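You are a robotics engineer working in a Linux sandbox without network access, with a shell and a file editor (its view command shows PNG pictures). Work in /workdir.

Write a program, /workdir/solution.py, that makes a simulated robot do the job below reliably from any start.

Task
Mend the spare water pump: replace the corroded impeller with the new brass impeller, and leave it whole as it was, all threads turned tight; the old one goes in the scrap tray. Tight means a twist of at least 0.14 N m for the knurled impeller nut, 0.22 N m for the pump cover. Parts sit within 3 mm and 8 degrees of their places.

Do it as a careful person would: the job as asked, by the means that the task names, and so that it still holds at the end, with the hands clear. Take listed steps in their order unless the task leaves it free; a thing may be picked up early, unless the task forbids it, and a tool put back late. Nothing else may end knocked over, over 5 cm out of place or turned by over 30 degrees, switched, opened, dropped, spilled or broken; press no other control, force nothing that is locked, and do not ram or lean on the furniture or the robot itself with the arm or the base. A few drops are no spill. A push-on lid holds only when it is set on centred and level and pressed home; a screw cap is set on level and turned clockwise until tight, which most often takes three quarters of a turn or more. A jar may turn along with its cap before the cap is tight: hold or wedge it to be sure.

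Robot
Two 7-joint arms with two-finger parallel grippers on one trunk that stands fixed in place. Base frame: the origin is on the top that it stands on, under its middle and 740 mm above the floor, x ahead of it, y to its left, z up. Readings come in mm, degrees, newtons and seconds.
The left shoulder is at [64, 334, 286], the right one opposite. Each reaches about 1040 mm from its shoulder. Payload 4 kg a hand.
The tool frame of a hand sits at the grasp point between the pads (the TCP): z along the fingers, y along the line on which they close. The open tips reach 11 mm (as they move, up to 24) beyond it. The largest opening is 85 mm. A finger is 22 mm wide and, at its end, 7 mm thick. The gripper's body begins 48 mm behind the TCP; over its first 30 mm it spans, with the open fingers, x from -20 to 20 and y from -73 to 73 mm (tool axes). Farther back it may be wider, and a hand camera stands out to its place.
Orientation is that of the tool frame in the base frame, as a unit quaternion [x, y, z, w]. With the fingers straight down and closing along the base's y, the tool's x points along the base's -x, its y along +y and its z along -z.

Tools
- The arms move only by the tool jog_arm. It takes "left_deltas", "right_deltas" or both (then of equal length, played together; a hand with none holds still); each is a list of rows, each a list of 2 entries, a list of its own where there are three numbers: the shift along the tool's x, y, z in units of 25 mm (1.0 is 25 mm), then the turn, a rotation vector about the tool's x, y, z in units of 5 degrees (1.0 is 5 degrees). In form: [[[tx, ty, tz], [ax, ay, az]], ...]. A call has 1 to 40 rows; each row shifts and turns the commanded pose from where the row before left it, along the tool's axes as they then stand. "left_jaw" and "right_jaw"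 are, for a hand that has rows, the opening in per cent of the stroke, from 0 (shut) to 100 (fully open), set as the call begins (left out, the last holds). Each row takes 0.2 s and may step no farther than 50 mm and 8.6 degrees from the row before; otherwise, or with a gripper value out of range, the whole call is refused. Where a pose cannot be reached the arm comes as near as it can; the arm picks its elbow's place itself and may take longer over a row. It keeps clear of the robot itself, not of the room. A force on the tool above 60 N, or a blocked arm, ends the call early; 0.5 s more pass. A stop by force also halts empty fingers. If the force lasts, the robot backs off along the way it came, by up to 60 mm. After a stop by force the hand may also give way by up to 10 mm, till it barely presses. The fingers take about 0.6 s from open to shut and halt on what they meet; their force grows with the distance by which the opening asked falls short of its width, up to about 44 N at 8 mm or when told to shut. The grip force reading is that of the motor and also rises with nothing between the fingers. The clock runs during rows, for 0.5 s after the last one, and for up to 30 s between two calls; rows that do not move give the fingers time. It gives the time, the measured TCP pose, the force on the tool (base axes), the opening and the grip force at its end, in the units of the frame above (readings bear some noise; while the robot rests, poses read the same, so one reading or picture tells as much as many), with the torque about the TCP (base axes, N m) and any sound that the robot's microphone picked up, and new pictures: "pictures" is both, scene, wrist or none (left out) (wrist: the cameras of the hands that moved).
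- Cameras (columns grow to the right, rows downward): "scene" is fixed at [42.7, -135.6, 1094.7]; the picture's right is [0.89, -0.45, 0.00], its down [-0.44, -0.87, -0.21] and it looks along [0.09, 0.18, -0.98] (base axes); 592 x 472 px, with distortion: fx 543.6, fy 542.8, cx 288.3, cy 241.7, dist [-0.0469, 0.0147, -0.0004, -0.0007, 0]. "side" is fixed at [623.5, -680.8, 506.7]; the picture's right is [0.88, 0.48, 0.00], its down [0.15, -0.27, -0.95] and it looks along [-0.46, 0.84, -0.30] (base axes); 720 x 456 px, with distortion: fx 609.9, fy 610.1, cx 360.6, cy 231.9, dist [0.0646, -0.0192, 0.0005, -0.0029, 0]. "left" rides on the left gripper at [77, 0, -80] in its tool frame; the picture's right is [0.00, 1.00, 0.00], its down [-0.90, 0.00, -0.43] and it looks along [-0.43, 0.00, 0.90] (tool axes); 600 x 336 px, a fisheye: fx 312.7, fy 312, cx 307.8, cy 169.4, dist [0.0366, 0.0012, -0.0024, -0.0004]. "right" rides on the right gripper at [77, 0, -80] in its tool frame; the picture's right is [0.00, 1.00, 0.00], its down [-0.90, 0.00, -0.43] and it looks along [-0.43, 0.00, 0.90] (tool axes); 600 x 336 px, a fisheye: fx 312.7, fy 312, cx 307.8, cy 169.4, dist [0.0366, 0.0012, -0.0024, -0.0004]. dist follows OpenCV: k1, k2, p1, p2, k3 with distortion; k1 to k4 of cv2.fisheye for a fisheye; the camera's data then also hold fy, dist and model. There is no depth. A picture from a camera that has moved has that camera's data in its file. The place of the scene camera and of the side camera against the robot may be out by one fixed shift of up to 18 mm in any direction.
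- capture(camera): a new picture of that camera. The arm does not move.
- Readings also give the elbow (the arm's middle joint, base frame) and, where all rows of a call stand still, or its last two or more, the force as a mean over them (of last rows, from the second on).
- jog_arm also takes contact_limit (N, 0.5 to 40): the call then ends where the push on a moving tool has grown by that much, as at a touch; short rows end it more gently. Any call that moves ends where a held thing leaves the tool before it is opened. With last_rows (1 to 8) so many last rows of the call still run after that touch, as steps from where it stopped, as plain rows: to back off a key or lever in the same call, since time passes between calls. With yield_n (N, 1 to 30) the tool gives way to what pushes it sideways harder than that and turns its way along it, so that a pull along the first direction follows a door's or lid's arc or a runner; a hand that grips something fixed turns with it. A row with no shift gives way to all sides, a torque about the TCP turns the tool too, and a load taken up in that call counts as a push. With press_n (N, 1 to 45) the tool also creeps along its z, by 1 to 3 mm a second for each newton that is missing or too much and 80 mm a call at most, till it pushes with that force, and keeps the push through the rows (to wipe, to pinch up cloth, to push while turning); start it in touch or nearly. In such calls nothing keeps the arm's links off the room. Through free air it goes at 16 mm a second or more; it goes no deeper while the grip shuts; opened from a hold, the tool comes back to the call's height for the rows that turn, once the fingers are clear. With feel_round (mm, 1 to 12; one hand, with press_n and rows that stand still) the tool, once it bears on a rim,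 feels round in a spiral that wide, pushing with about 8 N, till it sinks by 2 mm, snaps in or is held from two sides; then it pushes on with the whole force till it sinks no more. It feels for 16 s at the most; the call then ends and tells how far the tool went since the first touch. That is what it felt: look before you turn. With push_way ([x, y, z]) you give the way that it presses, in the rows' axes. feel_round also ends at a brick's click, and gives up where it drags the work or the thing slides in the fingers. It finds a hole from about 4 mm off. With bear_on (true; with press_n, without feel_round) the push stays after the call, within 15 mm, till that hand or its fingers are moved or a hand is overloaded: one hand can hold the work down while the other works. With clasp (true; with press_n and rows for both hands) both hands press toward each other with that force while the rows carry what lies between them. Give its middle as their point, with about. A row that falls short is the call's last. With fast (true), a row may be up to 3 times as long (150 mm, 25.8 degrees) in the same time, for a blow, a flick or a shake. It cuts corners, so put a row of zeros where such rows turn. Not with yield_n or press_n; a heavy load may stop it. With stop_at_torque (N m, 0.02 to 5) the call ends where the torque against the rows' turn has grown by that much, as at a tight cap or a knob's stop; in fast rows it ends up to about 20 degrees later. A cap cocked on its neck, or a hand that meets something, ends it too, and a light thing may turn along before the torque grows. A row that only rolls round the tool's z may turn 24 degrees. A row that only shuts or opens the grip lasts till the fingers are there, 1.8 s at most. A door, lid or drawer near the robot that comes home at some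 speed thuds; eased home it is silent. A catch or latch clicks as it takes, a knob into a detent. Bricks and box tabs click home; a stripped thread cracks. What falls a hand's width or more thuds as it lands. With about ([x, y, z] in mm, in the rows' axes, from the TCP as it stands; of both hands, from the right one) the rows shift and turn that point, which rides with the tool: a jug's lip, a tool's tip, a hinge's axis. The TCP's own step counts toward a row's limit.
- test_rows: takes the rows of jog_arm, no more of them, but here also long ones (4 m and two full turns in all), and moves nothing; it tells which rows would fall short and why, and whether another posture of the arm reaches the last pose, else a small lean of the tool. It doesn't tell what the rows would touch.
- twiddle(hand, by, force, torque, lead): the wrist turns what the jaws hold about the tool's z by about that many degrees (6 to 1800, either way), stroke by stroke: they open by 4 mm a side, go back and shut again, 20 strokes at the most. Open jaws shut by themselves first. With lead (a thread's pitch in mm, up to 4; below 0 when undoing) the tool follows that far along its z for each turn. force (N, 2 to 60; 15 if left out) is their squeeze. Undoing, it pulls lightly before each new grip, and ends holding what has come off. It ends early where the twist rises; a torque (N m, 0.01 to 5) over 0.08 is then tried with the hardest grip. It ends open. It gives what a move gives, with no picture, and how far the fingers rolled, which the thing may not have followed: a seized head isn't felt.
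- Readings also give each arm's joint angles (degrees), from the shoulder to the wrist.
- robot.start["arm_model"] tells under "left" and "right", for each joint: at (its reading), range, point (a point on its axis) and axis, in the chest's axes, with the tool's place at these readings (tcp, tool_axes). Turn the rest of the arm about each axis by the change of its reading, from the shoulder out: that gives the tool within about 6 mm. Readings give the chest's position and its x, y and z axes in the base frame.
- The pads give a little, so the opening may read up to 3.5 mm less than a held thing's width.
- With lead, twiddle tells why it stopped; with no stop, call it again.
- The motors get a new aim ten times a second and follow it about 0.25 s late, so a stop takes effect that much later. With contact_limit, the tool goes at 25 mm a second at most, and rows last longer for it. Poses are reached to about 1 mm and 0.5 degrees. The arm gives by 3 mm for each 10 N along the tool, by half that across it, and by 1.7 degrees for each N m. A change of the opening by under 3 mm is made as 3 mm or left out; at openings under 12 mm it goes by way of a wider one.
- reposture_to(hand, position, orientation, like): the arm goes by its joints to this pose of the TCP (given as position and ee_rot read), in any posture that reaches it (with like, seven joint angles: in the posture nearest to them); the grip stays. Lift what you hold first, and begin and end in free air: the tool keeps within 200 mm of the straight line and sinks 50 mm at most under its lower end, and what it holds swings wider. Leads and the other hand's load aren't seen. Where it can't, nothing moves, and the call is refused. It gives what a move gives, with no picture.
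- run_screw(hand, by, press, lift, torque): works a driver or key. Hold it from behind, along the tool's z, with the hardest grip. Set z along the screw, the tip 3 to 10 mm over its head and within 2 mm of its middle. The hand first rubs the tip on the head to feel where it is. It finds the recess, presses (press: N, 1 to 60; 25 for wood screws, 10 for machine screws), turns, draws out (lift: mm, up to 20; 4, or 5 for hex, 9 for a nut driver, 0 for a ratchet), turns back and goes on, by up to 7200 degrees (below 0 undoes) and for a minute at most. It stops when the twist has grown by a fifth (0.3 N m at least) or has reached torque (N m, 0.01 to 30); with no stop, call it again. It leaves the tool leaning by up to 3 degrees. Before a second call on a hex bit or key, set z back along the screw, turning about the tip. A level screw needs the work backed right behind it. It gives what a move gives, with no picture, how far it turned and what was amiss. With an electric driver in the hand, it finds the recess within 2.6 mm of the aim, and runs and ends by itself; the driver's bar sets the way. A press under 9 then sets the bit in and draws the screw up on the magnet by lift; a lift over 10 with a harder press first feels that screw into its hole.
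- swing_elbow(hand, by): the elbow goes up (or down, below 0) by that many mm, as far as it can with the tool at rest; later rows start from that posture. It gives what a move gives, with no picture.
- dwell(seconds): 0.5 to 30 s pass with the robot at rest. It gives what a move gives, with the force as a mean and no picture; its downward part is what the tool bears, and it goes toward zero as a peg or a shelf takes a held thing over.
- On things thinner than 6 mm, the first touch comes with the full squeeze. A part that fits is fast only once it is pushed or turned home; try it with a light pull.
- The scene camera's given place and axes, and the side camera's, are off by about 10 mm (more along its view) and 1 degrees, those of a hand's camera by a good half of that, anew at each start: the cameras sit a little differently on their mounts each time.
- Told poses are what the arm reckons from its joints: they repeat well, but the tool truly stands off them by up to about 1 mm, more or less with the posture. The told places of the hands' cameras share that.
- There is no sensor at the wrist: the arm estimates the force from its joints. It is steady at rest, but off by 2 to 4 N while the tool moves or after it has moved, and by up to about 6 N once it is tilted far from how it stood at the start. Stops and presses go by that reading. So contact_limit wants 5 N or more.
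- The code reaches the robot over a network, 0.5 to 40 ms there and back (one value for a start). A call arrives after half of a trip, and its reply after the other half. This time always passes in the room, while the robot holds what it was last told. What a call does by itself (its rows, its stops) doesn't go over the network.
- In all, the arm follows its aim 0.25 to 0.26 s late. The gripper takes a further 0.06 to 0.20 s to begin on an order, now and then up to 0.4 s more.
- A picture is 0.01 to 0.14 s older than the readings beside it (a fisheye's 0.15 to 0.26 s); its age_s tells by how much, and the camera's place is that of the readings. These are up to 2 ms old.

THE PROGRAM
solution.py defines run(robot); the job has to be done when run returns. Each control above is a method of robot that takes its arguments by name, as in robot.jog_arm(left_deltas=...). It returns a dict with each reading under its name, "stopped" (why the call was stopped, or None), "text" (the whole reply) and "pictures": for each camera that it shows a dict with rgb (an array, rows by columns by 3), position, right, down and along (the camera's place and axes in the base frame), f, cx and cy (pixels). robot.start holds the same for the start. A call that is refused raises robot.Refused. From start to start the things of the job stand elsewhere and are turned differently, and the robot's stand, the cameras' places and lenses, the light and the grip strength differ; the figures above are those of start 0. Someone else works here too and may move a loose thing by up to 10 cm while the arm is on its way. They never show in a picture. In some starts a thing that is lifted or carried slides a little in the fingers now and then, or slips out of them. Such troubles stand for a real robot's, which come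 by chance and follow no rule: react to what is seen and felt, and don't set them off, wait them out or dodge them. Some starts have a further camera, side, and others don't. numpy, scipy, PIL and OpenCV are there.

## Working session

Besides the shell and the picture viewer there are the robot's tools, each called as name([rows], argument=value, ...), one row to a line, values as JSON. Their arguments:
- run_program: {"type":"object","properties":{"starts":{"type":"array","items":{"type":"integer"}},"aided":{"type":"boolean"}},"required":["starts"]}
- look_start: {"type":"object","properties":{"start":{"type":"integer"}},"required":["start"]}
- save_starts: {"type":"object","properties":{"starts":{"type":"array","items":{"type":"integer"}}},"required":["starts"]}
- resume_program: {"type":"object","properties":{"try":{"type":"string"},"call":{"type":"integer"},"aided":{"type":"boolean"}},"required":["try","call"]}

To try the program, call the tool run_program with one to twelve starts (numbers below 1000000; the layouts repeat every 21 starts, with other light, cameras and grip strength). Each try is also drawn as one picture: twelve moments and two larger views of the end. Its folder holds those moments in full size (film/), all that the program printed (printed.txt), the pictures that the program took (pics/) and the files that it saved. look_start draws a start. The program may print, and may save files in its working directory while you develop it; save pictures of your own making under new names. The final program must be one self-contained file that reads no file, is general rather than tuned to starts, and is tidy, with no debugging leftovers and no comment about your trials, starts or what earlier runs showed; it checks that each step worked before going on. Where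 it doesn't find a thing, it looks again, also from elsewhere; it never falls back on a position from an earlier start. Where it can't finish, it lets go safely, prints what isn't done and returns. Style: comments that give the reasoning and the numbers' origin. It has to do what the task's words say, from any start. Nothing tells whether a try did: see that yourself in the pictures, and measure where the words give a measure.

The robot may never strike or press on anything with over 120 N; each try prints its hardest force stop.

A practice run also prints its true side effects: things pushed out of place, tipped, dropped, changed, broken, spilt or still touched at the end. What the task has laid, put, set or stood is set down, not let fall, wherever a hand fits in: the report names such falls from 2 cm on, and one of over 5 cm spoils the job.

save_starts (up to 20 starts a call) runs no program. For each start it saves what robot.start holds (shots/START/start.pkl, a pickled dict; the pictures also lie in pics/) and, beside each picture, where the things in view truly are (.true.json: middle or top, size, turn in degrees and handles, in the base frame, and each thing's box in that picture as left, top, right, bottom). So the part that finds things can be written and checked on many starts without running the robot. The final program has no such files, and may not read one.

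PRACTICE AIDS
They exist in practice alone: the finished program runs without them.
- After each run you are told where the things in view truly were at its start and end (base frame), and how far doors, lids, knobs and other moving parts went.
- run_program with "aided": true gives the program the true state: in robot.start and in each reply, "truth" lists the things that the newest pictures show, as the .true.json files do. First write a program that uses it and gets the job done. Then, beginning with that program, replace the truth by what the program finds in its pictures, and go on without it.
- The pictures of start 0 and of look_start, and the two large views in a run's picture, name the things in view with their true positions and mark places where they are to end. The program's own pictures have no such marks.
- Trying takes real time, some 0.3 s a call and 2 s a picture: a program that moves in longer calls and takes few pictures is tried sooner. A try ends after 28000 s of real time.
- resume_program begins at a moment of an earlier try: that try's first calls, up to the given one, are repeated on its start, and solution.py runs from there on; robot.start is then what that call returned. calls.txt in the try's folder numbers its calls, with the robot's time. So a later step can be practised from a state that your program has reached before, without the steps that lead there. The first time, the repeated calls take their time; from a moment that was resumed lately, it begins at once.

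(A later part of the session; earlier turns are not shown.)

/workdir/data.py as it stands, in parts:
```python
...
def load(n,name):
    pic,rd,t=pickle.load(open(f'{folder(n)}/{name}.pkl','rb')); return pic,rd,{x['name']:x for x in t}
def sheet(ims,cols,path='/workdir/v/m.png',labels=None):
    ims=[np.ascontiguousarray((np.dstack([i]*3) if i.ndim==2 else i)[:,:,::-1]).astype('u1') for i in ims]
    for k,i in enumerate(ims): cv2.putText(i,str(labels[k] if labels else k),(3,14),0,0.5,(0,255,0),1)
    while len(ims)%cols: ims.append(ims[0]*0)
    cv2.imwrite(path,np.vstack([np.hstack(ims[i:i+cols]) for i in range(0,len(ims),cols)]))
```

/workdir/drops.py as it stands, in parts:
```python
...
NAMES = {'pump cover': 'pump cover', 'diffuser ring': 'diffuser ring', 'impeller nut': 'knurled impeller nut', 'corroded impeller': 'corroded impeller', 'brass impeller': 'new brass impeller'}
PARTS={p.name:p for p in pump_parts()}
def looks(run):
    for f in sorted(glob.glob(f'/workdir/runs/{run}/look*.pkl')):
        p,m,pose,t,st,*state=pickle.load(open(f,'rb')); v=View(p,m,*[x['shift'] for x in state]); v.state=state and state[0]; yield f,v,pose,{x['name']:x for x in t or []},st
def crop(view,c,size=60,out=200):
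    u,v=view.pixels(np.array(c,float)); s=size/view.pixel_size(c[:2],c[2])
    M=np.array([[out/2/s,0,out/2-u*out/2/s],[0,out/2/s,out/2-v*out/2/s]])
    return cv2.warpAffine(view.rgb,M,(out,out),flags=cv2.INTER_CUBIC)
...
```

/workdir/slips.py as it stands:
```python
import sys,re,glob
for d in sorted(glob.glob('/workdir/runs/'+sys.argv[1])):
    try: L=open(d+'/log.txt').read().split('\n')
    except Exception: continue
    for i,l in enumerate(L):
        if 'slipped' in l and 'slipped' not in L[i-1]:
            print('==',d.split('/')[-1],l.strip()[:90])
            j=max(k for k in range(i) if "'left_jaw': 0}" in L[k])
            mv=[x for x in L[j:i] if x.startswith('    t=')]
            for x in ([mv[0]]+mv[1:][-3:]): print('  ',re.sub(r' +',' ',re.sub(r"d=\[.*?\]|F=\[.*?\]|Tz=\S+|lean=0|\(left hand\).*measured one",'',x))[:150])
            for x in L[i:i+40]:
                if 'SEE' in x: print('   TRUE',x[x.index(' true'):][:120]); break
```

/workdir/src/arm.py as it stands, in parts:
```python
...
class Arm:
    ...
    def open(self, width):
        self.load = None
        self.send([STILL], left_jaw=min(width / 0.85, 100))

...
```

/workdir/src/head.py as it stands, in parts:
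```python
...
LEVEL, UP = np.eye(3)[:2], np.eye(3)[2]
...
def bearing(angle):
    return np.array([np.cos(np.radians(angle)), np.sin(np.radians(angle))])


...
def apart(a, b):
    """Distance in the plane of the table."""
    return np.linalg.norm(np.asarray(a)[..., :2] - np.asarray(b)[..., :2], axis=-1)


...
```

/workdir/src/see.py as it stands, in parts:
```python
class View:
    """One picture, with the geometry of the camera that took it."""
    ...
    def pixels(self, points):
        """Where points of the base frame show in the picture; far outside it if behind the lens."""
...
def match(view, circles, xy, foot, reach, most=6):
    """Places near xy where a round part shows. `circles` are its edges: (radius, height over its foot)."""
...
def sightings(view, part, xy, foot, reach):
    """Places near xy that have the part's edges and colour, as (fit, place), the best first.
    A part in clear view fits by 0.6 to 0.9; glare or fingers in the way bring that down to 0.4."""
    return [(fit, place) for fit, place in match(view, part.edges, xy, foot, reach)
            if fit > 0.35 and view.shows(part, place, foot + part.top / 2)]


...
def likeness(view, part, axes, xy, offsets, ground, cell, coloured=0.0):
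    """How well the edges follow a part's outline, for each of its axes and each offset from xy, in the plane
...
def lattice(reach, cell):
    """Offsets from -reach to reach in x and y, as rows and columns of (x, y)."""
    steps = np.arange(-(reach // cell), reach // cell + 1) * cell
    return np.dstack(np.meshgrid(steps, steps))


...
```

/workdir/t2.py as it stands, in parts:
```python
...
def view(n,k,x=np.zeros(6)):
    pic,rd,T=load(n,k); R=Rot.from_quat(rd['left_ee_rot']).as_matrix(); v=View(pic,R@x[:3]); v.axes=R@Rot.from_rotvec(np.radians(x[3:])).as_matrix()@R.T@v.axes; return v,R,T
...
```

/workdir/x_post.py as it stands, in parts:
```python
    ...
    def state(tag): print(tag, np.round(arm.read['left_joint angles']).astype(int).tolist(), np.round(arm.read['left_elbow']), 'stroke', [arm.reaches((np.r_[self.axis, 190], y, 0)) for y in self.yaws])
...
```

run_program(starts=[236,237,238,239,240,241,242,243], aided=true)

```text
start 236: the program ran to its end; ended at 562 s after 351 calls; force stops 0; side effects: wp diffuser on the floor; picture: runs/041_start236/film.png
truly, at the start (base frame, mm): new brass impeller middle [287.0, -67.0, 12.0], turned 85.0 degrees; pump cover middle [150.0, -130.0, 169.0], turned 90.0 degrees; scrap tray top [130.0, 60.0, 4.0], turned 0.0 degrees
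truly, at the end (base frame, mm): new brass impeller middle [287.0, -67.0, 12.0], turned 85.0 degrees; diffuser ring middle [1366.0, -158.0, -715.0], turned -65.0 degrees; knurled impeller nut middle [150.0, -130.0, 159.0], turned 90.0 degrees; pump cover middle [260.0, -271.0, 29.0], turned -179.0 degrees; corroded impeller middle [150.0, -130.0, 140.0], turned 90.0 degrees; scrap tray top [130.0, 60.0, 4.0], turned 0.0 degrees; scrap tray middle [130.0, 60.0, 11.0], turned 90.0 degrees; leaflet middle [-213.0, -16.0, 133.0], turned 84.0 degrees
the diffuser ring slipped from the fingers: looking for it
Stopped: the diffuser ring is nowhere to be seen. Not done: lift out the diffuser ring; unscrew the nut; find the shaft; put the corroded impeller in the scrap tray; fit the brass impeller.
t=562 | {'reach': 114, 'look': 51} | t=185 thud | t=186 thud, thud | t=299 WRONG find_part:diff | t=414 WRONG find_part:diff | t=437 FALSE spot:diffuser ri

start 237: the program ran to its end; ended at 1071 s after 922 calls; force stops 0; side effects: none; picture: runs/041_start237/film.png
truly, at the start (base frame, mm): new brass impeller middle [185.0, -283.0, 12.0], turned -2.0 degrees; pump cover middle [20.0, -200.0, 169.0], turned 0.0 degrees; scrap tray top [210.0, -180.0, 4.0], turned -90.0 degrees; leaflet middle [322.0, 116.0, 133.0], turned -8.0 degrees; yoke middle [386.0, -195.0, 19.0], turned 0.0 degrees; small enamel cup middle [490.0, -230.0, 17.0], turned 0.0 degrees; feed auger middle [465.0, -324.0, 24.0], turned 0.0 degrees
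truly, at the end (base frame, mm): new brass impeller middle [20.0, -200.0, 140.0], turned 2.0 degrees; diffuser ring middle [-140.0, -280.0, 15.0], turned -89.0 degrees; knurled impeller nut middle [191.0, -68.0, 7.0], turned 53.0 degrees; pump cover middle [-140.0, -161.0, 29.0], turned -45.0 degrees; corroded impeller middle [209.0, -148.0, 17.0], turned 17.0 degrees; scrap tray top [210.0, -180.0, 4.0], turned -90.0 degrees; scrap tray middle [210.0, -180.0, 11.0], turned 0.0 degrees; yoke middle [386.0, -195.0, 19.0], turned 0.0 degrees
the corroded impeller slipped from the fingers: looking for it
the corroded impeller slipped from the fingers: looking for it
the fingers missed the corroded impeller: looking for it
(dropped corroded impeller): looking for it
(dropped brass impeller): looking for it
the brass impeller slipped from the fingers: looking for it
The pump is mended.
t=1071 | {'reach': 272, 'look': 96} | t=473 WRONG find_part:corr | t=554 WRONG find_part:corr | t=629 WRONG find_part:corr | t=687 DROP corroded r11 | t=826 DROP brass im r11

start 238: the program ran to its end; ended at 1275 s after 1182 calls; force stops 0; side effects: none; picture: runs/041_start238/film.png
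truly, at the start (base frame, mm): new brass impeller middle [238.0, 94.0, 12.0], turned 66.0 degrees; pump cover middle [150.0, -130.0, 169.0], turned 90.0 degrees; scrap tray top [130.0, 60.0, 4.0], turned 0.0 degrees; feed auger middle [274.0, 315.0, 24.0], turned 90.0 degrees
truly, at the end (base frame, mm): new brass impeller middle [152.0, -151.0, 153.0], turned 19.0 degrees; diffuser ring middle [280.0, -39.0, 15.0], turned 90.0 degrees; knurled impeller nut middle [271.0, -159.0, 7.0], turned 60.0 degrees; pump cover middle [251.0, -271.0, 29.0], turned -91.0 degrees; corroded impeller middle [132.0, 59.0, 16.0], turned 136.0 degrees; scrap tray top [130.0, 60.0, 4.0], turned 0.0 degrees; scrap tray middle [130.0, 60.0, 11.0], turned 90.0 degrees; leaflet middle [-177.0, 48.0, 133.0], turned 94.0 degrees
(dropped corroded impeller): looking for it
the corroded impeller slipped from the fingers: looking for it
the fingers missed the brass impeller: looking for it
(dropped brass impeller): looking for it
the arm did not get where it was sent (out of reach): trying another way
Stopped: gym cap. Not done: fit the brass impeller.
t=1274 | {'reach': 651, 'look': 96} | t=366 DROP corroded r19 | t=615 DROP brass im r11 | t=734 WRONG find_part:bras | t=765 WRONG spot:brass imp | t=894 WRONG find_part:bras | t=931 FALSE spot:brass impel | t=1041 WRONG find_part:bras | t=1076 FALSE spot:brass impel | t=1201 WRONG find_part:bras | t=1254 FALSE spot:brass impel

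start 239: the program ran to its end; ended at 872 s after 608 calls; force stops 0; side effects: none; picture: runs/041_start239/film.png
truly, at the start (base frame, mm): new brass impeller middle [249.0, -111.0, 12.0], turned 66.0 degrees; pump cover middle [150.0, -130.0, 169.0], turned 90.0 degrees; scrap tray top [130.0, 60.0, 4.0], turned 0.0 degrees
truly, at the end (base frame, mm): new brass impeller middle [150.0, -130.0, 140.0], turned 1.0 degrees; diffuser ring middle [271.0, -9.0, 15.0], turned 90.0 degrees; knurled impeller nut middle [291.0, -169.0, 7.0], turned 15.0 degrees; pump cover middle [261.0, -289.0, 29.0], turned 180.0 degrees; corroded impeller middle [136.0, 58.0, 28.0], turned 45.0 degrees; scrap tray top [130.0, 60.0, 4.0], turned 0.0 degrees; scrap tray middle [130.0, 60.0, 11.0], turned 90.0 degrees; leaflet middle [-173.0, 37.0, 133.0], turned 86.0 degrees; yoke middle [145.0, 236.0, 19.0], turned 90.0 degrees
(dropped corroded impeller): looking for it
(dropped brass impeller): looking for it
the arm did not get where it was sent (out of reach): trying another way
The pump is mended.
t=872 | {'reach': 180, 'look': 67} | t=359 DROP corroded r10 | t=510 FALSE spot:corroded im | t=671 DROP brass im r12

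start 240: the program ran to its end; ended at 670 s after 734 calls; force stops 0; side effects: none; picture: runs/041_start240/film.png
truly, at the start (base frame, mm): new brass impeller middle [164.0, -346.0, 12.0], turned 19.0 degrees; pump cover middle [20.0, -200.0, 169.0], turned 0.0 degrees; scrap tray top [210.0, -180.0, 4.0], turned -90.0 degrees; feed auger middle [465.0, -324.0, 24.0], turned 0.0 degrees; leaflet middle [314.0, 72.0, 133.0], turned -9.0 degrees; grinding ring middle [608.0, -327.0, 37.0], turned 0.0 degrees; yoke middle [386.0, -195.0, 19.0], turned 0.0 degrees; small enamel cup middle [490.0, -230.0, 17.0], turned 0.0 degrees; grinding plate middle [668.0, -327.0, 37.0], turned 0.0 degrees
truly, at the end (base frame, mm): new brass impeller middle [20.0, -200.0, 140.0], turned 0.0 degrees; knurled impeller nut middle [189.0, -68.0, 7.0], turned 8.0 degrees; pump cover middle [-140.0, -151.0, 29.0], turned -135.0 degrees; corroded impeller middle [209.0, -177.0, 16.0], turned 2.0 degrees; scrap tray top [210.0, -180.0, 4.0], turned -90.0 degrees; scrap tray middle [210.0, -180.0, 11.0], turned 0.0 degrees; leaflet middle [314.0, 72.0, 133.0], turned -9.0 degrees; yoke middle [386.0, -195.0, 19.0], turned 0.0 degrees
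(dropped corroded impeller): looking for it
(dropped brass impeller): looking for it
The pump is mended.
t=670 | {'reach': 280, 'look': 51} | t=384 DROP corroded r17 | t=536 DROP brass im r15

start 241: the program ran to its end; ended at 1515 s after 806 calls; force stops 0; side effects: none; picture: runs/041_start241/film.png
truly, at the start (base frame, mm): new brass impeller middle [238.0, 23.0, 12.0], turned 123.0 degrees; pump cover middle [150.0, -130.0, 169.0], turned 90.0 degrees; scrap tray top [130.0, 60.0, 4.0], turned 0.0 degrees
truly, at the end (base frame, mm): new brass impeller middle [171.0, -123.0, 152.0], turned 111.0 degrees; diffuser ring middle [1.0, -171.0, 15.0], turned 45.0 degrees; knurled impeller nut middle [261.0, -49.0, 7.0], turned -120.0 degrees; pump cover middle [262.0, -290.0, 29.0], turned -178.0 degrees; corroded impeller middle [129.0, 59.0, 16.0], turned 89.0 degrees; scrap tray top [130.0, 60.0, 4.0], turned 0.0 degrees; scrap tray middle [130.0, 60.0, 11.0], turned 90.0 degrees
(dropped corroded impeller): looking for it
(dropped brass impeller): looking for it
Stopped: gym cap. Not done: fit the brass impeller.
t=1514 | {'reach': 222, 'look': 115} | t=374 DROP corroded r18 | t=556 DROP brass im r9 | t=670 WRONG find_part:bras | t=693 FALSE spot:brass impel | t=817 WRONG find_part:bras | t=855 FALSE spot:brass impel | t=964 WRONG find_part:bras | t=1001 FALSE spot:brass impel | t=1123 WRONG find_part:bras | t=1160 FALSE spot:brass impel | t=1278 WRONG find_part:bras | t=1314 FALSE spot:brass impel | t=1442 WRONG find_part:bras | t=1485 FALSE spot:brass impel

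start 242: the program ran to its end; ended at 717 s after 485 calls; force stops 0; side effects: none; picture: runs/041_start242/film.png
truly, at the start (base frame, mm): new brass impeller middle [224.0, 84.0, 12.0], turned 94.0 degrees; pump cover middle [150.0, -130.0, 169.0], turned 90.0 degrees; scrap tray top [130.0, 60.0, 4.0], turned 0.0 degrees; feed auger middle [274.0, 315.0, 24.0], turned 90.0 degrees
truly, at the end (base frame, mm): new brass impeller middle [150.0, -130.0, 140.0], turned -2.0 degrees; diffuser ring middle [272.0, -10.0, 15.0], turned 90.0 degrees; knurled impeller nut middle [272.0, -160.0, 7.0], turned 106.0 degrees; pump cover middle [261.0, -270.0, 29.0], turned 180.0 degrees; corroded impeller middle [133.0, 58.0, 16.0], turned 88.0 degrees; scrap tray top [130.0, 60.0, 4.0], turned 0.0 degrees; scrap tray middle [130.0, 60.0, 11.0], turned 90.0 degrees; leaflet middle [-188.0, -20.0, 133.0], turned 91.0 degrees; yoke middle [145.0, 236.0, 19.0], turned 90.0 degrees
(dropped corroded impeller): looking for it
(dropped brass impeller): looking for it
The pump is mended.
t=717 | {'reach': 115, 'look': 55} | t=350 DROP corroded r19 | t=536 DROP brass im r18

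start 243: the program ran to its end; ended at 974 s after 742 calls; force stops 0; side effects: none; picture: runs/041_start243/film.png
truly, at the start (base frame, mm): new brass impeller middle [266.0, -10.0, 12.0], turned 86.0 degrees; pump cover middle [150.0, -130.0, 169.0], turned 90.0 degrees; scrap tray top [130.0, 60.0, 4.0], turned 0.0 degrees
truly, at the end (base frame, mm): new brass impeller middle [150.0, -130.0, 140.0], turned 88.0 degrees; diffuser ring middle [1.0, -170.0, 15.0], turned 45.0 degrees; pump cover middle [271.0, -280.0, 29.0], turned 180.0 degrees; corroded impeller middle [136.0, 56.0, 16.0], turned 90.0 degrees; scrap tray top [130.0, 60.0, 4.0], turned 0.0 degrees; scrap tray middle [130.0, 60.0, 11.0], turned 90.0 degrees
(dropped corroded impeller): looking for it
(dropped brass impeller): looking for it
Stopped: the hand cannot get at the brass impeller. Not done: fit the brass impeller.
t=974 | {'reach': 331, 'look': 69} | t=379 DROP corroded r16 | t=558 DROP brass im r6 | t=683 WRONG find_part:bras | t=705 WRONG spot:brass imp | t=712 FALSE spot:brass impel | t=840 WRONG find_part:bras | t=880 WRONG spot:brass imp | t=910 WRONG spot:brass imp | t=937 WRONG spot:brass imp | t=963 WRONG spot:brass imp
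```

```bash
cd /workdir; python3 slips.py '041_*' | cut -c1-190; for s in 237 238 241 243; do echo == $s; grep "PART\|= search_head\|> fish" runs/041_start$s/log.txt | sed 's/array//g; s/np.float64//g; s/  */ /g' | awk '/search_head/{f=3} f>0{print; f--}' | cut -c1-170 | head -12; done
```

```text
== 041_start236 !! lay_aside Slip('the diffuser ring slipped from the fingers')
    t=181.7 n=1 {'left_jaw': 0} p=[ 149.9 -129.6 175.7] yaw=-90 w=40.0 g=38.9 
    t=183.6 n=7 {'contact_limit': 7} p=[ 149.8 -129.6 210.2] yaw=-90 w=40.0 g=38.6 J=[72, 27, -11, 90, 5, 63, 7] E=661.1 
    t=184.8 n=17 {} p=[189.9 -76.5 221.8] yaw=-90 w=0.0 g=3.1 J=[64, 21, -11, 97, 4, 62, 14] E=678.0 stopped in row 5 heard: thud
== 041_start237 !! take_out Slip('the corroded impeller slipped from the fingers')
    t=385.8 n=1 {'left_jaw': 0} p=[ 20.3 -200.5 163.6] yaw=24 w=22.5 g=33.4 
    t=387.5 n=10 {'contact_limit': 7} p=[ 20.1 -200.1 179. ] yaw=24 w=5.7 g=32.6 J=[91, 36, -5, 80, 4, 64, -121] E=625.0 stopped in row 5 
== 041_start237 !! take_out Slip('the corroded impeller slipped from the fingers')
    t=404.8 n=1 {'left_jaw': 0} p=[ 21.3 -199.4 163.4] yaw=24 w=21.9 g=32.9 
    t=407.0 n=10 {'contact_limit': 7} p=[ 21. -200.2 207.4] yaw=24 w=0.0 g=25.4 J=[91, 35, -5, 77, 3, 68, -120] E=631.9 stopped in row 10 
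== 041_start237 !! lay_aside Slip('the brass impeller slipped from the fingers')
    t=924.4 n=1 {'left_jaw': 0} p=[ 24.5 -186.5 191.2] yaw=-15 w=8.1 g=32.7 
    t=925.9 n=5 {'contact_limit': 7} p=[ 24.2 -186.7 211.3] yaw=-15 w=8.1 g=33.1 
    t=927.1 n=3 {} p=[ 20.4 -199.7 250.7] yaw=-15 w=0.0 g=24.9 stopped in row 3 
== 041_start238 !! scrap Slip('the corroded impeller slipped from the fingers')
    t=502.1 n=1 {'left_jaw': 0} p=[ 129.6 -150.1 187.5] yaw=24 w=22.4 g=25.0 
    t=503.6 n=5 {'contact_limit': 7} p=[ 129. -150.3 207.8] yaw=24 w=22.4 g=24.6 
    t=504.8 n=2 {} p=[ 148.7 -130. 221.8] yaw=24 w=0.0 g=20.0 stopped in row 2 
== 237
 = search_head (0.3541090417928987, ([ 30.8, -197.9]), ([ 0.5, 0. , -0.9]), np.int64(127))
 PART None [-100.3 -177. ] g0 tilt 128 yaw -35 False true (([ 20., -200., 140.]), 1.0, 0) WRONG cpu 35.2
 PART None [-100.3 -177. ] g0 tilt 128 yaw -35 False true (([ 20., -200., 140.]), 1.0, 0) WRONG cpu 35.2
 = search_head (0.34884439230091635, ([ 30.8, -197.9]), ([ 0.5, 0. , -0.9]), np.int64(127))
 PART None [-100.3 -177. ] g0 tilt 128 yaw -35 False true (([ 20., -200., 140.]), 1.0, 0) WRONG cpu 30.1
 = search_head (0.37281861845261294, ([ 30.8, -197.9]), ([ 0.5, 0. , -0.9]), np.int64(127))
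 PART None [ 30.8 -197.9] g127 tilt 150 yaw 0 False true (([ 20., -200., 140.]), 1.0, 0) WRONG cpu 33.1
>>> fish:corroded impeller t=629
 = search_head (0.382833639220909, ([ 16.8, -181.9]), ([0., 1., 0.]), np.int64(127))
 PART None [ 16.8 -181.9] g127 tilt 90 yaw 90 False true (([ 16., -182., 152.]), 5.0, 90) cpu 33.7
 PART None [ 16.8 -181.9] g127 tilt 90 yaw 90 False true (([ 16., -182., 152.]), 5.0, 90) cpu 33.8
 = search_head (0.5024124024011986, ([ 26.8, -177.9]), ([0.3, 1. , 0. ]), np.int64(127))
== 238
 = search_head (0.5919887410849513, ([ 129.9, -150.3]), ([0., 0., 1.]), np.int64(152))
 PART None [ 129.9 -150.3] g152 tilt 0 yaw 24 False true (([ 129., -151., 164.]), 95.0, 0) cpu 38.0
 PART None [ 129.9 -150.3] g152 tilt 0 yaw 24 False true (([ 129., -151., 164.]), 95.0, 0) cpu 38.1
 = search_head (0.3542598135565149, ([ 149.9, -154.3]), ([-0.1, -1. , 0.3]), np.int64(127))
 PART None [134.1 92.2] g4 tilt 128 yaw -86 False true (([ 152., -151., 153.]), 19.0, 83) WRONG cpu 54.2
 PART None [134.1 92.2] g4 tilt 128 yaw -86 False true (([ 152., -151., 153.]), 19.0, 83) WRONG cpu 54.2
 = search_head (0.35330424683580963, ([ 149.9, -154.3]), ([-0.1, -1. , 0.3]), np.int64(127))
 PART None [257.5 184.2] g0 tilt 128 yaw -98 False true (([ 152., -151., 153.]), 19.0, 83) WRONG cpu 42.9
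 PART False [257.5 184.2] g0 tilt 128 yaw -98 False true (([ 152., -151., 153.]), 19.0, 83) cpu 0.1
 = search_head (0.3536618116115962, ([ 149.9, -154.3]), ([-0.1, -1. , 0.3]), np.int64(127))
 PART None [182.6 216.4] g0 tilt 128 yaw -92 False true (([ 152., -151., 153.]), 19.0, 83) WRONG cpu 39.2
 PART False [182.6 216.4] g0 tilt 128 yaw -92 False true (([ 152., -151., 153.]), 19.0, 83) cpu 0.2
== 241
 = search_head (0.5371011608169897, ([ 126.2, -146.6]), ([0., 0., 1.]), np.int64(147))
 PART None [ 126.2 -146.6] g147 tilt 0 yaw 20 False true (([ 126., -147., 164.]), 91.0, 0) cpu 42.4
 PART None [ 126.2 -146.6] g147 tilt 0 yaw 20 False true (([ 126., -147., 164.]), 91.0, 0) cpu 42.4
 = search_head (0.44821245258369063, ([ 172.2, -124.6]), ([1. , 0.3, 0. ]), np.int64(127))
 PART None [140.4 94.5] g4 tilt 128 yaw -98 False true (([ 171., -123., 152.]), 111.0, 93) WRONG cpu 50.0
 PART None [140.4 94.5] g4 tilt 128 yaw -98 False true (([ 171., -123., 152.]), 111.0, 93) WRONG cpu 50.1
 = search_head (0.41047981587061827, ([ 172.2, -124.6]), ([1. , 0.3, 0. ]), np.int64(127))
 PART None [262. 182.] g0 tilt 128 yaw -104 False true (([ 171., -123., 152.]), 111.0, 93) WRONG cpu 40.9
 PART False [262. 182.] g0 tilt 128 yaw -104 False true (([ 171., -123., 152.]), 111.0, 93) cpu 0.2
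 = search_head (0.35676940980117405, ([ 172.2, -124.6]), ([1. , 0.3, 0. ]), np.int64(127))
 PART None [110.2 218.4] g0 tilt 128 yaw -98 False true (([ 171., -123., 152.]), 111.0, 93) WRONG cpu 39.0
 PART False [110.2 218.4] g0 tilt 128 yaw -98 False true (([ 171., -123., 152.]), 111.0, 93) cpu 0.2
== 243
 = search_head (0.5940559837973561, ([ 180.4, -131.5]), ([0., 0., 1.]), np.int64(152))
 PART None [ 180.4 -131.5] g152 tilt 0 yaw 22 False true (([ 179., -132., 164.]), 83.0, 0) cpu 37.5
 PART None [ 180.4 -131.5] g152 tilt 0 yaw 22 False true (([ 179., -132., 164.]), 83.0, 0) cpu 37.5
 = search_head (0.4387730883385168, ([ 140.4, -133.5]), ([-0.2, -0.1, 1. ]), np.int64(127))
 PART None [153.7 96.9] g4 tilt 128 yaw -95 False true (([ 150., -130., 140.]), 88.0, 0) WRONG cpu 54.3
 PART None [153.7 96.9] g4 tilt 128 yaw -95 False true (([ 150., -130., 140.]), 88.0, 0) WRONG cpu 54.4
 = search_head (0.42841940793009875, ([ 148.4, -119.5]), ([ 0.4, -0.3, 0.9]), np.int64(127))
 PART None [-77.7 -40.4] g0 tilt 128 yaw -161 False true (([ 150., -130., 140.]), 88.0, 0) WRONG cpu 42.8
 PART True [-99. -22.6] g0 tilt 128 yaw 47 False true (([ 150., -130., 140.]), 88.0, 0) WRONG cpu 0.2
```

```bash
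cd /workdir && export OMP_NUM_THREADS=1 OPENBLAS_NUM_THREADS=1; cat > t28.py <<'E'
# in-pump check on all 'recover' looks
from drops import *
import os
ims=[];lab=[]
for d in sorted(glob.glob('/workdir/runs/03[5-9]_*')+glob.glob('/workdir/runs/04*_*')):
    run=os.path.basename(d)
    for f in sorted(glob.glob(d+'/look*.pkl')):
        p,m,pose,t,st,*state=pickle.load(open(f,'rb'))
        if st and st[-1].startswith('recover') and state:
            s=state[0]; name=st[-1].partition(':')[2]; part=PARTS[name]; v=View(p,m,s['shift'])
            t={x['name']:x for x in t or []}.get(NAMES[name])
            c=t and np.array(t['centre'])-[*s['axis'],0]
            on=bool(t) and np.hypot(*c[:2])<6 and c[2]>130 and t['tilt']<15
            fits=[max([f for f,_ in match(v,part.edges,s['axis'],part.seat+r,8)],default=0) for r in (0,10,20)]
            sig=[max([f for f,_ in sightings(v,part,s['axis'],part.seat+r,8)],default=0) for r in (0,10,20)]
            off=lattice(6,1).reshape(-1,2)
            lk=[likeness(v,part,[UP],s['axis'],off,part.seat+r,part.radius/22 if part.radius>12 else 0.7,part.coloured).max() for r in (0,5,10,15,20)]
            print(name[:5],'ON ' if on else 'off',run[-3:],f[-7:-4],t and np.round(c).astype(int).tolist(),t and t['tilt'],'edge %.2f sight %.2f like %.2f'%(max(fits),max(sig),max(lk)),np.argmax(lk))
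E
python3 t28.py | sort > t28.out; awk '$2=="ON"|| $3=="ON"' t28.out; echo; grep ' off ' t28.out | awk '{k=$(NF-1); if (k>0.3 || $(NF-3)>0.45) print}'
```

```text
brass ON  230 120 [1, 0, 140] 0 edge 0.72 sight 0.72 like 0.88 0
brass ON  243 041 [0, 0, 140] 0 edge 0.54 sight 0.54 like 0.79 1
corro ON  214 024 [0, 0, 140] 0 edge 0.62 sight 0.62 like 0.72 0
corro ON  237 024 [-1, 0, 140] 0 edge 0.56 sight 0.56 like 0.68 0
corro ON  237 026 [-1, 0, 140] 0 edge 0.55 sight 0.55 like 0.62 0
corro ON  237 056 [-1, 0, 140] 0 edge 0.57 sight 0.57 like 0.69 0
corro ON  238 040 [0, 0, 140] 0 edge 0.59 sight 0.59 like 0.78 0
diffu ON  108 014 [0, 0, 155] 0 edge 0.80 sight 0.80 like 0.86 0
diffu ON  110 023 [-1, -1, 155] 0 edge 0.75 sight 0.75 like 0.81 0
diffu ON  226 026 [-1, 2, 155] 0 edge 0.48 sight 0.00 like 0.31 3
impel ON  104 015 [0, -1, 165] 0 edge 0.93 sight 0.93 like 0.95 3
impel ON  105 014 [0, 0, 165] 0 edge 0.86 sight 0.86 like 0.92 1
impel ON  215 021 [0, 0, 165] 0 edge 0.94 sight 0.94 like 0.96 3
impel ON  218 020 [0, -1, 165] 0 edge 0.91 sight 0.91 like 0.94 0
impel ON  226 045 [0, 1, 159] 0 edge 0.38 sight 0.00 like 0.27 0
impel ON  226 056 [0, 1, 159] 0 edge 0.81 sight 0.81 like 0.91 0
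pump  ON  228 017 [0, 0, 173] 0 edge 0.72 sight 0.72 like 0.79 1

brass off 217 035 None None edge 0.59 sight 0.59 like 0.79 0
brass off 217 036 None None edge 0.60 sight 0.60 like 0.79 0
brass off 232 054 [-15, -24, 164] 0 edge 0.34 sight 0.00 like 0.46 2
brass off 238 048 [2, -21, 153] 83 edge 0.43 sight 0.43 like 0.53 1
brass off 241 041 [21, 8, 152] 93 edge 0.45 sight 0.45 like 0.56 0
corro off 215 027 [-4, 17, 152] 90 edge 0.48 sight 0.48 like 0.11 3
corro off 224 037 [-7, -21, 153] 85 edge 0.46 sight 0.46 like 0.21 4
corro off 224 050 [-6, -21, 152] 90 edge 0.50 sight 0.50 like 0.17 4
corro off 224 063 [-6, -21, 152] 90 edge 0.50 sight 0.50 like 0.10 4
corro off 224 076 [5, -19, 152] 90 edge 0.52 sight 0.52 like 0.17 0
corro off 224 089 [7, -18, 152] 90 edge 0.49 sight 0.49 like 0.17 0
corro off 230 073 [34, -9, 164] 0 edge 0.47 sight 0.47 like 0.02 1
corro off 235 069 [10, -17, 153] 90 edge 0.47 sight 0.47 like 0.01 2
corro off 235 080 [10, -17, 153] 90 edge 0.50 sight 0.50 like -0.04 1
corro off 242 026 [-23, 18, 164] 0 edge 0.50 sight 0.50 like 0.00 3
diffu off 105 028 [110, -170, 15] 180 edge 0.48 sight 0.00 like 0.37 2
diffu off 110 035 [-4, -112, 15] 0 edge 0.51 sight 0.51 like 0.45 1
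diffu off 110 036 [-4, -112, 15] 0 edge 0.51 sight 0.51 like 0.45 2
diffu off 111 022 [-35, 100, 25] 121 edge 0.47 sight 0.00 like 0.36 3
diffu off 221 033 [603, 989, -715] 120 edge 0.52 sight 0.00 like 0.38 2
diffu off 221 045 [603, 989, -715] 120 edge 0.52 sight 0.00 like 0.39 2
diffu off 221 067 [603, 989, -715] 120 edge 0.52 sight 0.00 like 0.42 2
diffu off 228 022 [27, 117, 15] 180 edge 0.51 sight 0.00 like 0.35 3
diffu off 230 037 [3, 6, 169] 30 edge 0.44 sight 0.44 like 0.70 0
diffu off 230 047 [3, 7, 169] 34 edge 0.42 sight 0.42 like 0.64 0
diffu off 230 057 [-2, 11, 171] 47 edge 0.25 sight 0.00 like 0.48 3
diffu off 232 021 [-27, 313, 25] 120 edge 0.55 sight 0.49 like 0.33 1
diffu off 236 019 [1216, -28, -715] 121 edge 0.51 sight 0.51 like 0.16 0
impel off 111 068 [71, 123, 10] 90 edge 0.64 sight 0.00 like 0.31 0
impel off 224 020 [-20, -9, 148] 105 edge 0.55 sight 0.00 like 0.45 0
impel off 227 020 [10, -16, 146] 90 edge 0.44 sight 0.00 like 0.36 0
impel off 229 020 [13, -19, 148] 115 edge 0.48 sight 0.00 like 0.32 0
impel off 233 019 [-20, 2, 146] 90 edge 0.61 sight 0.00 like 0.57 0
impel off 234 019 [17, -17, 153] 40 edge 0.45 sight 0.00 like 0.43 0
impel off 234 029 [11, -19, 149] 38 edge 0.47 sight 0.44 like 0.42 0
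```

```bash
cd /workdir && export OMP_NUM_THREADS=1 OPENBLAS_NUM_THREADS=1; cat t13.py; cat > t29.py <<'E'
from drops import *
ims=[];lab=[]
for run,name,pts in [('041_start237','corroded',[(-100.3,-177,12)]),('041_start238','brass',[(134,92,16),(257.5,184,12),(182.6,216,12)]),('041_start241','brass',[(140,94.5,16),(262,182,12),(110,218,12)]),('041_start243','brass',[(153.7,97,16),(-77.7,-40,12)])]:
    L=[(f,v) for f,v,pose,t,st in looks(run) if st and st[-1].startswith('find_part:'+name)]
    L=L[:8] if name=='corroded' else L[-8:]
    for c in pts:
        for f,v in sorted(L,key=lambda x:apart(x[1].place,c))[:2]:
            ims.append(crop(v,c,60,200)); lab.append(f'{run[-3:]} {c[:2]}')
sheet(ims,6,labels=lab)
E
python3 t29.py
```

```text
# replay find_part on recorded tours; in-pump checks
from drops import *
import time,re
exec(open('/workdir/src/arm.py').read()+open('/workdir/src/job.py').read())
from multiprocessing import Pool
class Fake(Job):
    def __init__(s): pass
    def leave(s,*a): pass
    def tour(s,g):
        for v in s.views: s.used+=1; s.table.add(v); yield v
    def search_head(s,part): s.used+=0.5; return []
cv2.setNumThreads(1)
_max=max
def max(*a,**k):
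    r=_max(*a,**k)
    if 'default' in k and r: M[:]=[k['key'](r), _max([k['key'](x) for x in a[0] if apart(x[1],r[1])>40],default=0)]
    return r
M=[0,0]
def one(run):
    L=list(looks(run)); out=[]; table=None; i=0; n=0; seen=set()
    while i<len(L):
        f,v,pose,t,st=L[i]; S=v.state
        if S['axis'] is None: i+=1; continue
        if table is None:
            table=Table(S['axis'],[(0,0),(64,-334)])
            for _,w,*_ in L[1:i]: table.add(View(w.picture,pickle.load(open(f,'rb'))[1]))
        if False:
            p=PARTS[st[-1].split(':')[1]]; x=S['truth'].get(NAMES[p.name])
            hit=[round(h[0],2) for rise in (0,10,20) for h in sightings(v,p,S['axis'],p.seat+rise,8)[:1]]
            out.append(f"{run[4:]} {f[-7:-4]} INPUMP? {p.name[:8]} {hit} true r{apart(x['centre'],S['axis']):.0f} z{x['centre'][2]}")
        if st and st[-1].startswith('find_part'):
            k=i
            while k<len(L) and L[k][4]==st and str(L[k][1].state['misses'])==str(S['misses']): k+=1
            name=st[-1].split(':')[1]; x=L[k-1][1].state['truth'].get(NAMES[name]); key=(name,tuple(x['centre']))
            if key not in seen:
                seen.add(key); J=Fake(); J.parts=J.cover,J.diffuser,J.nut,J.old,J.new=pump_parts(); J.axis,J.tray,J.misses,J.table=S['axis'],S['tray'],[],table
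                for p in J.parts: vars(p).update(S['parts'][p.name])
                p=next(p for p in J.parts if p.name==name); J.before=[l[1] for l in L if not l[4]][:6] or [l[1] for l in L if l[4][0] in('find_tray','find_impeller','sight_pump')]; J.views=[l[1] for l in L[i:k]]; J.used=0; t0=time.process_time()
                try: J.find_part(p); r=f"{np.round(p.place)} err {apart(p.place,x['centre']):.0f} tilt {np.degrees(np.arccos(p.axis[2])):.0f} g{p.ground}"
                except Trouble: r='NONE'
                out.append(f"{run[4:]} {f[-7:-4]} {name[:12]} true {x['centre']} t{x['tilt']} -> {r} m {M[0]:.2f}/{M[1]:.2f} views {J.used}/{k-i} cpu {time.process_time()-t0:.0f}")
            for l in L[i:k]: table.add(l[1])
            i=k; continue
        table.add(v); i+=1
    return '\n'.join(out)
if __name__=='__main__':
    with Pool(2) as P:
        for s in P.imap(one,[d.split('/')[-1] for g in sys.argv[1:] for d in sorted(glob.glob('/workdir/runs/'+g))]): s and print(s,flush=True)
```

View /workdir/v/m.png

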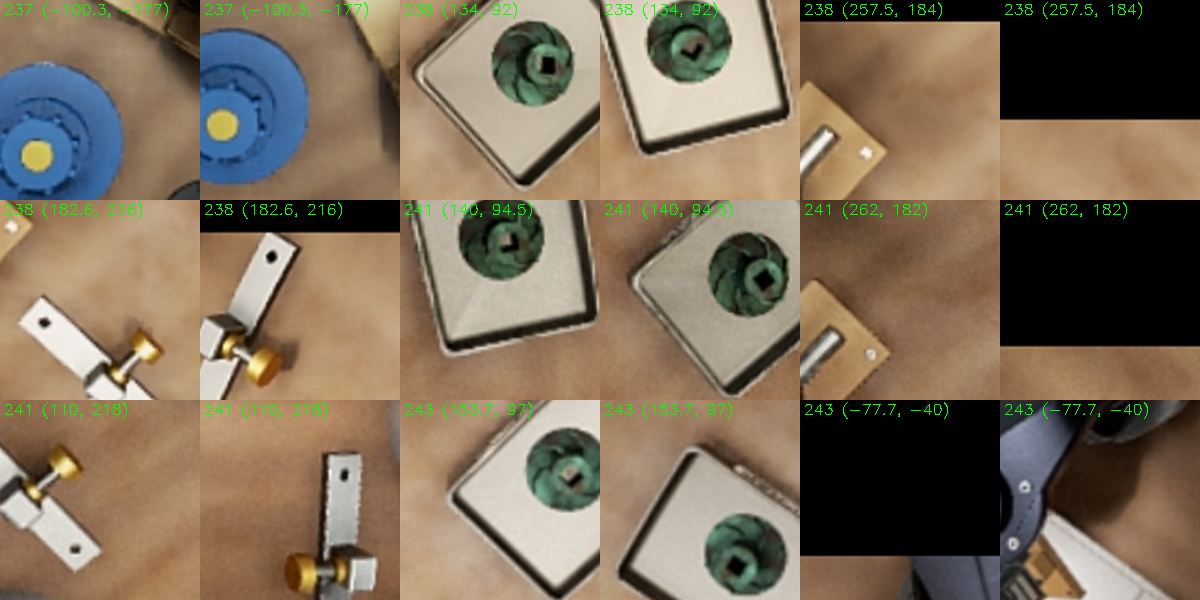

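```bash
cd /workdir && export OMP_NUM_THREADS=1 OPENBLAS_NUM_THREADS=1; cat > t30.py <<'E'
from drops import *
import os
def med(view,part,xy,z):
    rings = np.concatenate([share * part.radius * bearing(np.arange(0, 360, 30)).T for share in (0.35, 0.6, 0.8)])
    uv = view.pixels(np.insert(np.asarray(xy) + rings, 2, z, axis=-1))
    if (uv<0).any() or (uv>np.array(view.rgb.shape[1::-1])-1).any(): return None
    u,v=np.round(uv).astype(int).T
    return np.log(np.median(view.rgb[v,u],axis=0)+12)
part=PARTS['brass impeller']; B=[];W=[]
for d in sorted(glob.glob('/workdir/runs/03[5-9]_*')+glob.glob('/workdir/runs/04*_*')):
    for f in sorted(glob.glob(d+'/look*.pkl'))[:45]:
        p,m,pose,t,st,*state=pickle.load(open(f,'rb'))
        if not state or state[0]['axis'] is None: continue
        t={x['name']:x for x in t or []}.get(NAMES[part.name]); v=View(p,m,state[0]['shift'])
        if not t or t['centre'][2]>30 or t['centre'][2]<0 or t['tilt']>5: continue
        c=med(v,part,t['centre'][:2],12)
        if c is None: continue
        s=match(v,part.edges,np.array(t['centre'][:2]),0,5,1)
        if s and s[0][0]>0.5:
            B.append([*c,int(d[-3:]),int(f[-7:-4])])
            w=med(v,PARTS['impeller nut'],np.array(t['centre'][:2])+[0,45],0)
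            if w is not None: W.append(w)
B=np.array(B);W=np.array(W); np.save('/tmp/B.npy',B); np.save('/tmp/W.npy',W)
for n,X in (('brass',B),('wood',W)):
    r,g,b=X[:,:3].T; print(n,len(X))
    for k,x in dict(r=r,b=b,rg=r-g,gb=g-b,yel=2*g-r-b).items(): print('  ',k,np.round(np.percentile(x,[0,1,5,25,50,75,95,99,100]),2))
r,g,b=B[:,:3].T; print(np.round(B[np.argsort(g-b)[:25]],2))
E
python3 t30.py
```

```text
brass 756
   r [4.39 4.54 4.71 5.06 5.28 5.47 5.59 5.59 5.59]
   b [2.8  3.14 3.4  4.03 4.39 4.77 5.4  5.54 5.58]
   rg [-0.07 -0.03  0.    0.11  0.18  0.26  0.37  0.49  0.59]
   gb [0.   0.03 0.12 0.55 0.68 0.81 1.   1.18 1.38]
   yel [-0.14  0.01  0.1   0.39  0.5   0.58  0.68  0.78  0.94]
wood 747
   r [3.   4.14 4.45 4.96 5.09 5.2  5.34 5.43 5.55]
   b [2.89 3.51 3.94 4.45 4.62 4.74 4.92 5.04 5.2 ]
   rg [-0.04  0.04  0.14  0.18  0.21  0.25  0.29  0.32  0.39]
   gb [-0.09  0.09  0.19  0.23  0.26  0.29  0.35  0.39  0.49]
   yel [-0.08 -0.04 -0.02  0.02  0.05  0.08  0.1   0.14  0.17]
[[  5.59   5.59   5.58 223.    11.  ]
 [  5.48   5.55   5.55 242.    11.  ]
 [  5.59   5.59   5.58 210.    17.  ]
 [  5.59   5.59   5.58 232.    17.  ]
 [  5.49   5.56   5.54 242.    31.  ]
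 [  5.59   5.59   5.56 202.    17.  ]
 [  5.52   5.58   5.56 242.    17.  ]
 [  5.59   5.59   5.56 201.    19.  ]
 [  5.53   5.48   5.45 221.    11.  ]
 [  5.51   5.58   5.55 223.    17.  ]
 [  4.43   4.29   4.26 217.    26.  ]
 [  5.55   5.51   5.48 221.    17.  ]
 [  5.5    5.51   5.47 208.    17.  ]
 [  5.52   5.51   5.47 243.    17.  ]
 [  5.48   5.46   5.41 217.    11.  ]
 [  5.54   5.52   5.47 217.    17.  ]
 [  5.59   5.59   5.54 200.    17.  ]
 [  5.59   5.59   5.54 204.    17.  ]
 [  5.51   5.49   5.44 238.    11.  ]
 [  5.59   5.58   5.53 202.    11.  ]
 [  5.58   5.58   5.52 106.    11.  ]
 [  5.59   5.59   5.52 211.    17.  ]
 [  5.59   5.59   5.51 238.    35.  ]
 [  5.56   5.58   5.51 106.    11.  ]
 [  5.58   5.58   5.51 236.    17.  ]]
```

```bash
cd /workdir && python3 - <<'E'
import numpy as np
B=np.load('/tmp/B.npy');W=np.load('/tmp/W.npy')
T={'old':lambda r,g,b:(r > g - 0.05) & ((r > b + 0.6) | (r > 5.1)),
'n1':lambda r,g,b:(r>g-0.08)&(2*g-r-b>0.2)|(g>5.4),
'n2':lambda r,g,b:(r>g-0.08)&(2*g-r-b>0.17)|(g>5.3),
'n3':lambda r,g,b:(r>g-0.08)&(2*g-r-b>0.2)|(g>5.3)}
for k,t in T.items(): print(k,t(*B[:,:3].T).mean().round(3),t(*W.T).mean().round(3))
print(np.round(B[~T['n3'](*B[:,:3].T)],2))
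E
```

```text
old 0.992 0.541
n1 0.983 0.001
n2 0.988 0.009
n3 0.984 0.009
[[  5.06   4.53   4.14 202.    19.  ]
 [  5.39   5.28   5.   217.    19.  ]
 [  5.24   5.03   4.66 217.    20.  ]
 [  4.41   4.36   4.28 217.    25.  ]
 [  4.43   4.29   4.26 217.    26.  ]
 [  4.73   4.34   3.76 218.    12.  ]
 [  4.85   4.45   3.91 218.    32.  ]
 [  5.1    4.51   3.96 221.    19.  ]
 [  4.96   4.72   4.29 224.    25.  ]
 [  4.5    4.14   3.64 239.    31.  ]
 [  4.58   4.22   3.75 239.    41.  ]
 [  4.67   4.31   3.86 242.    20.  ]]
```

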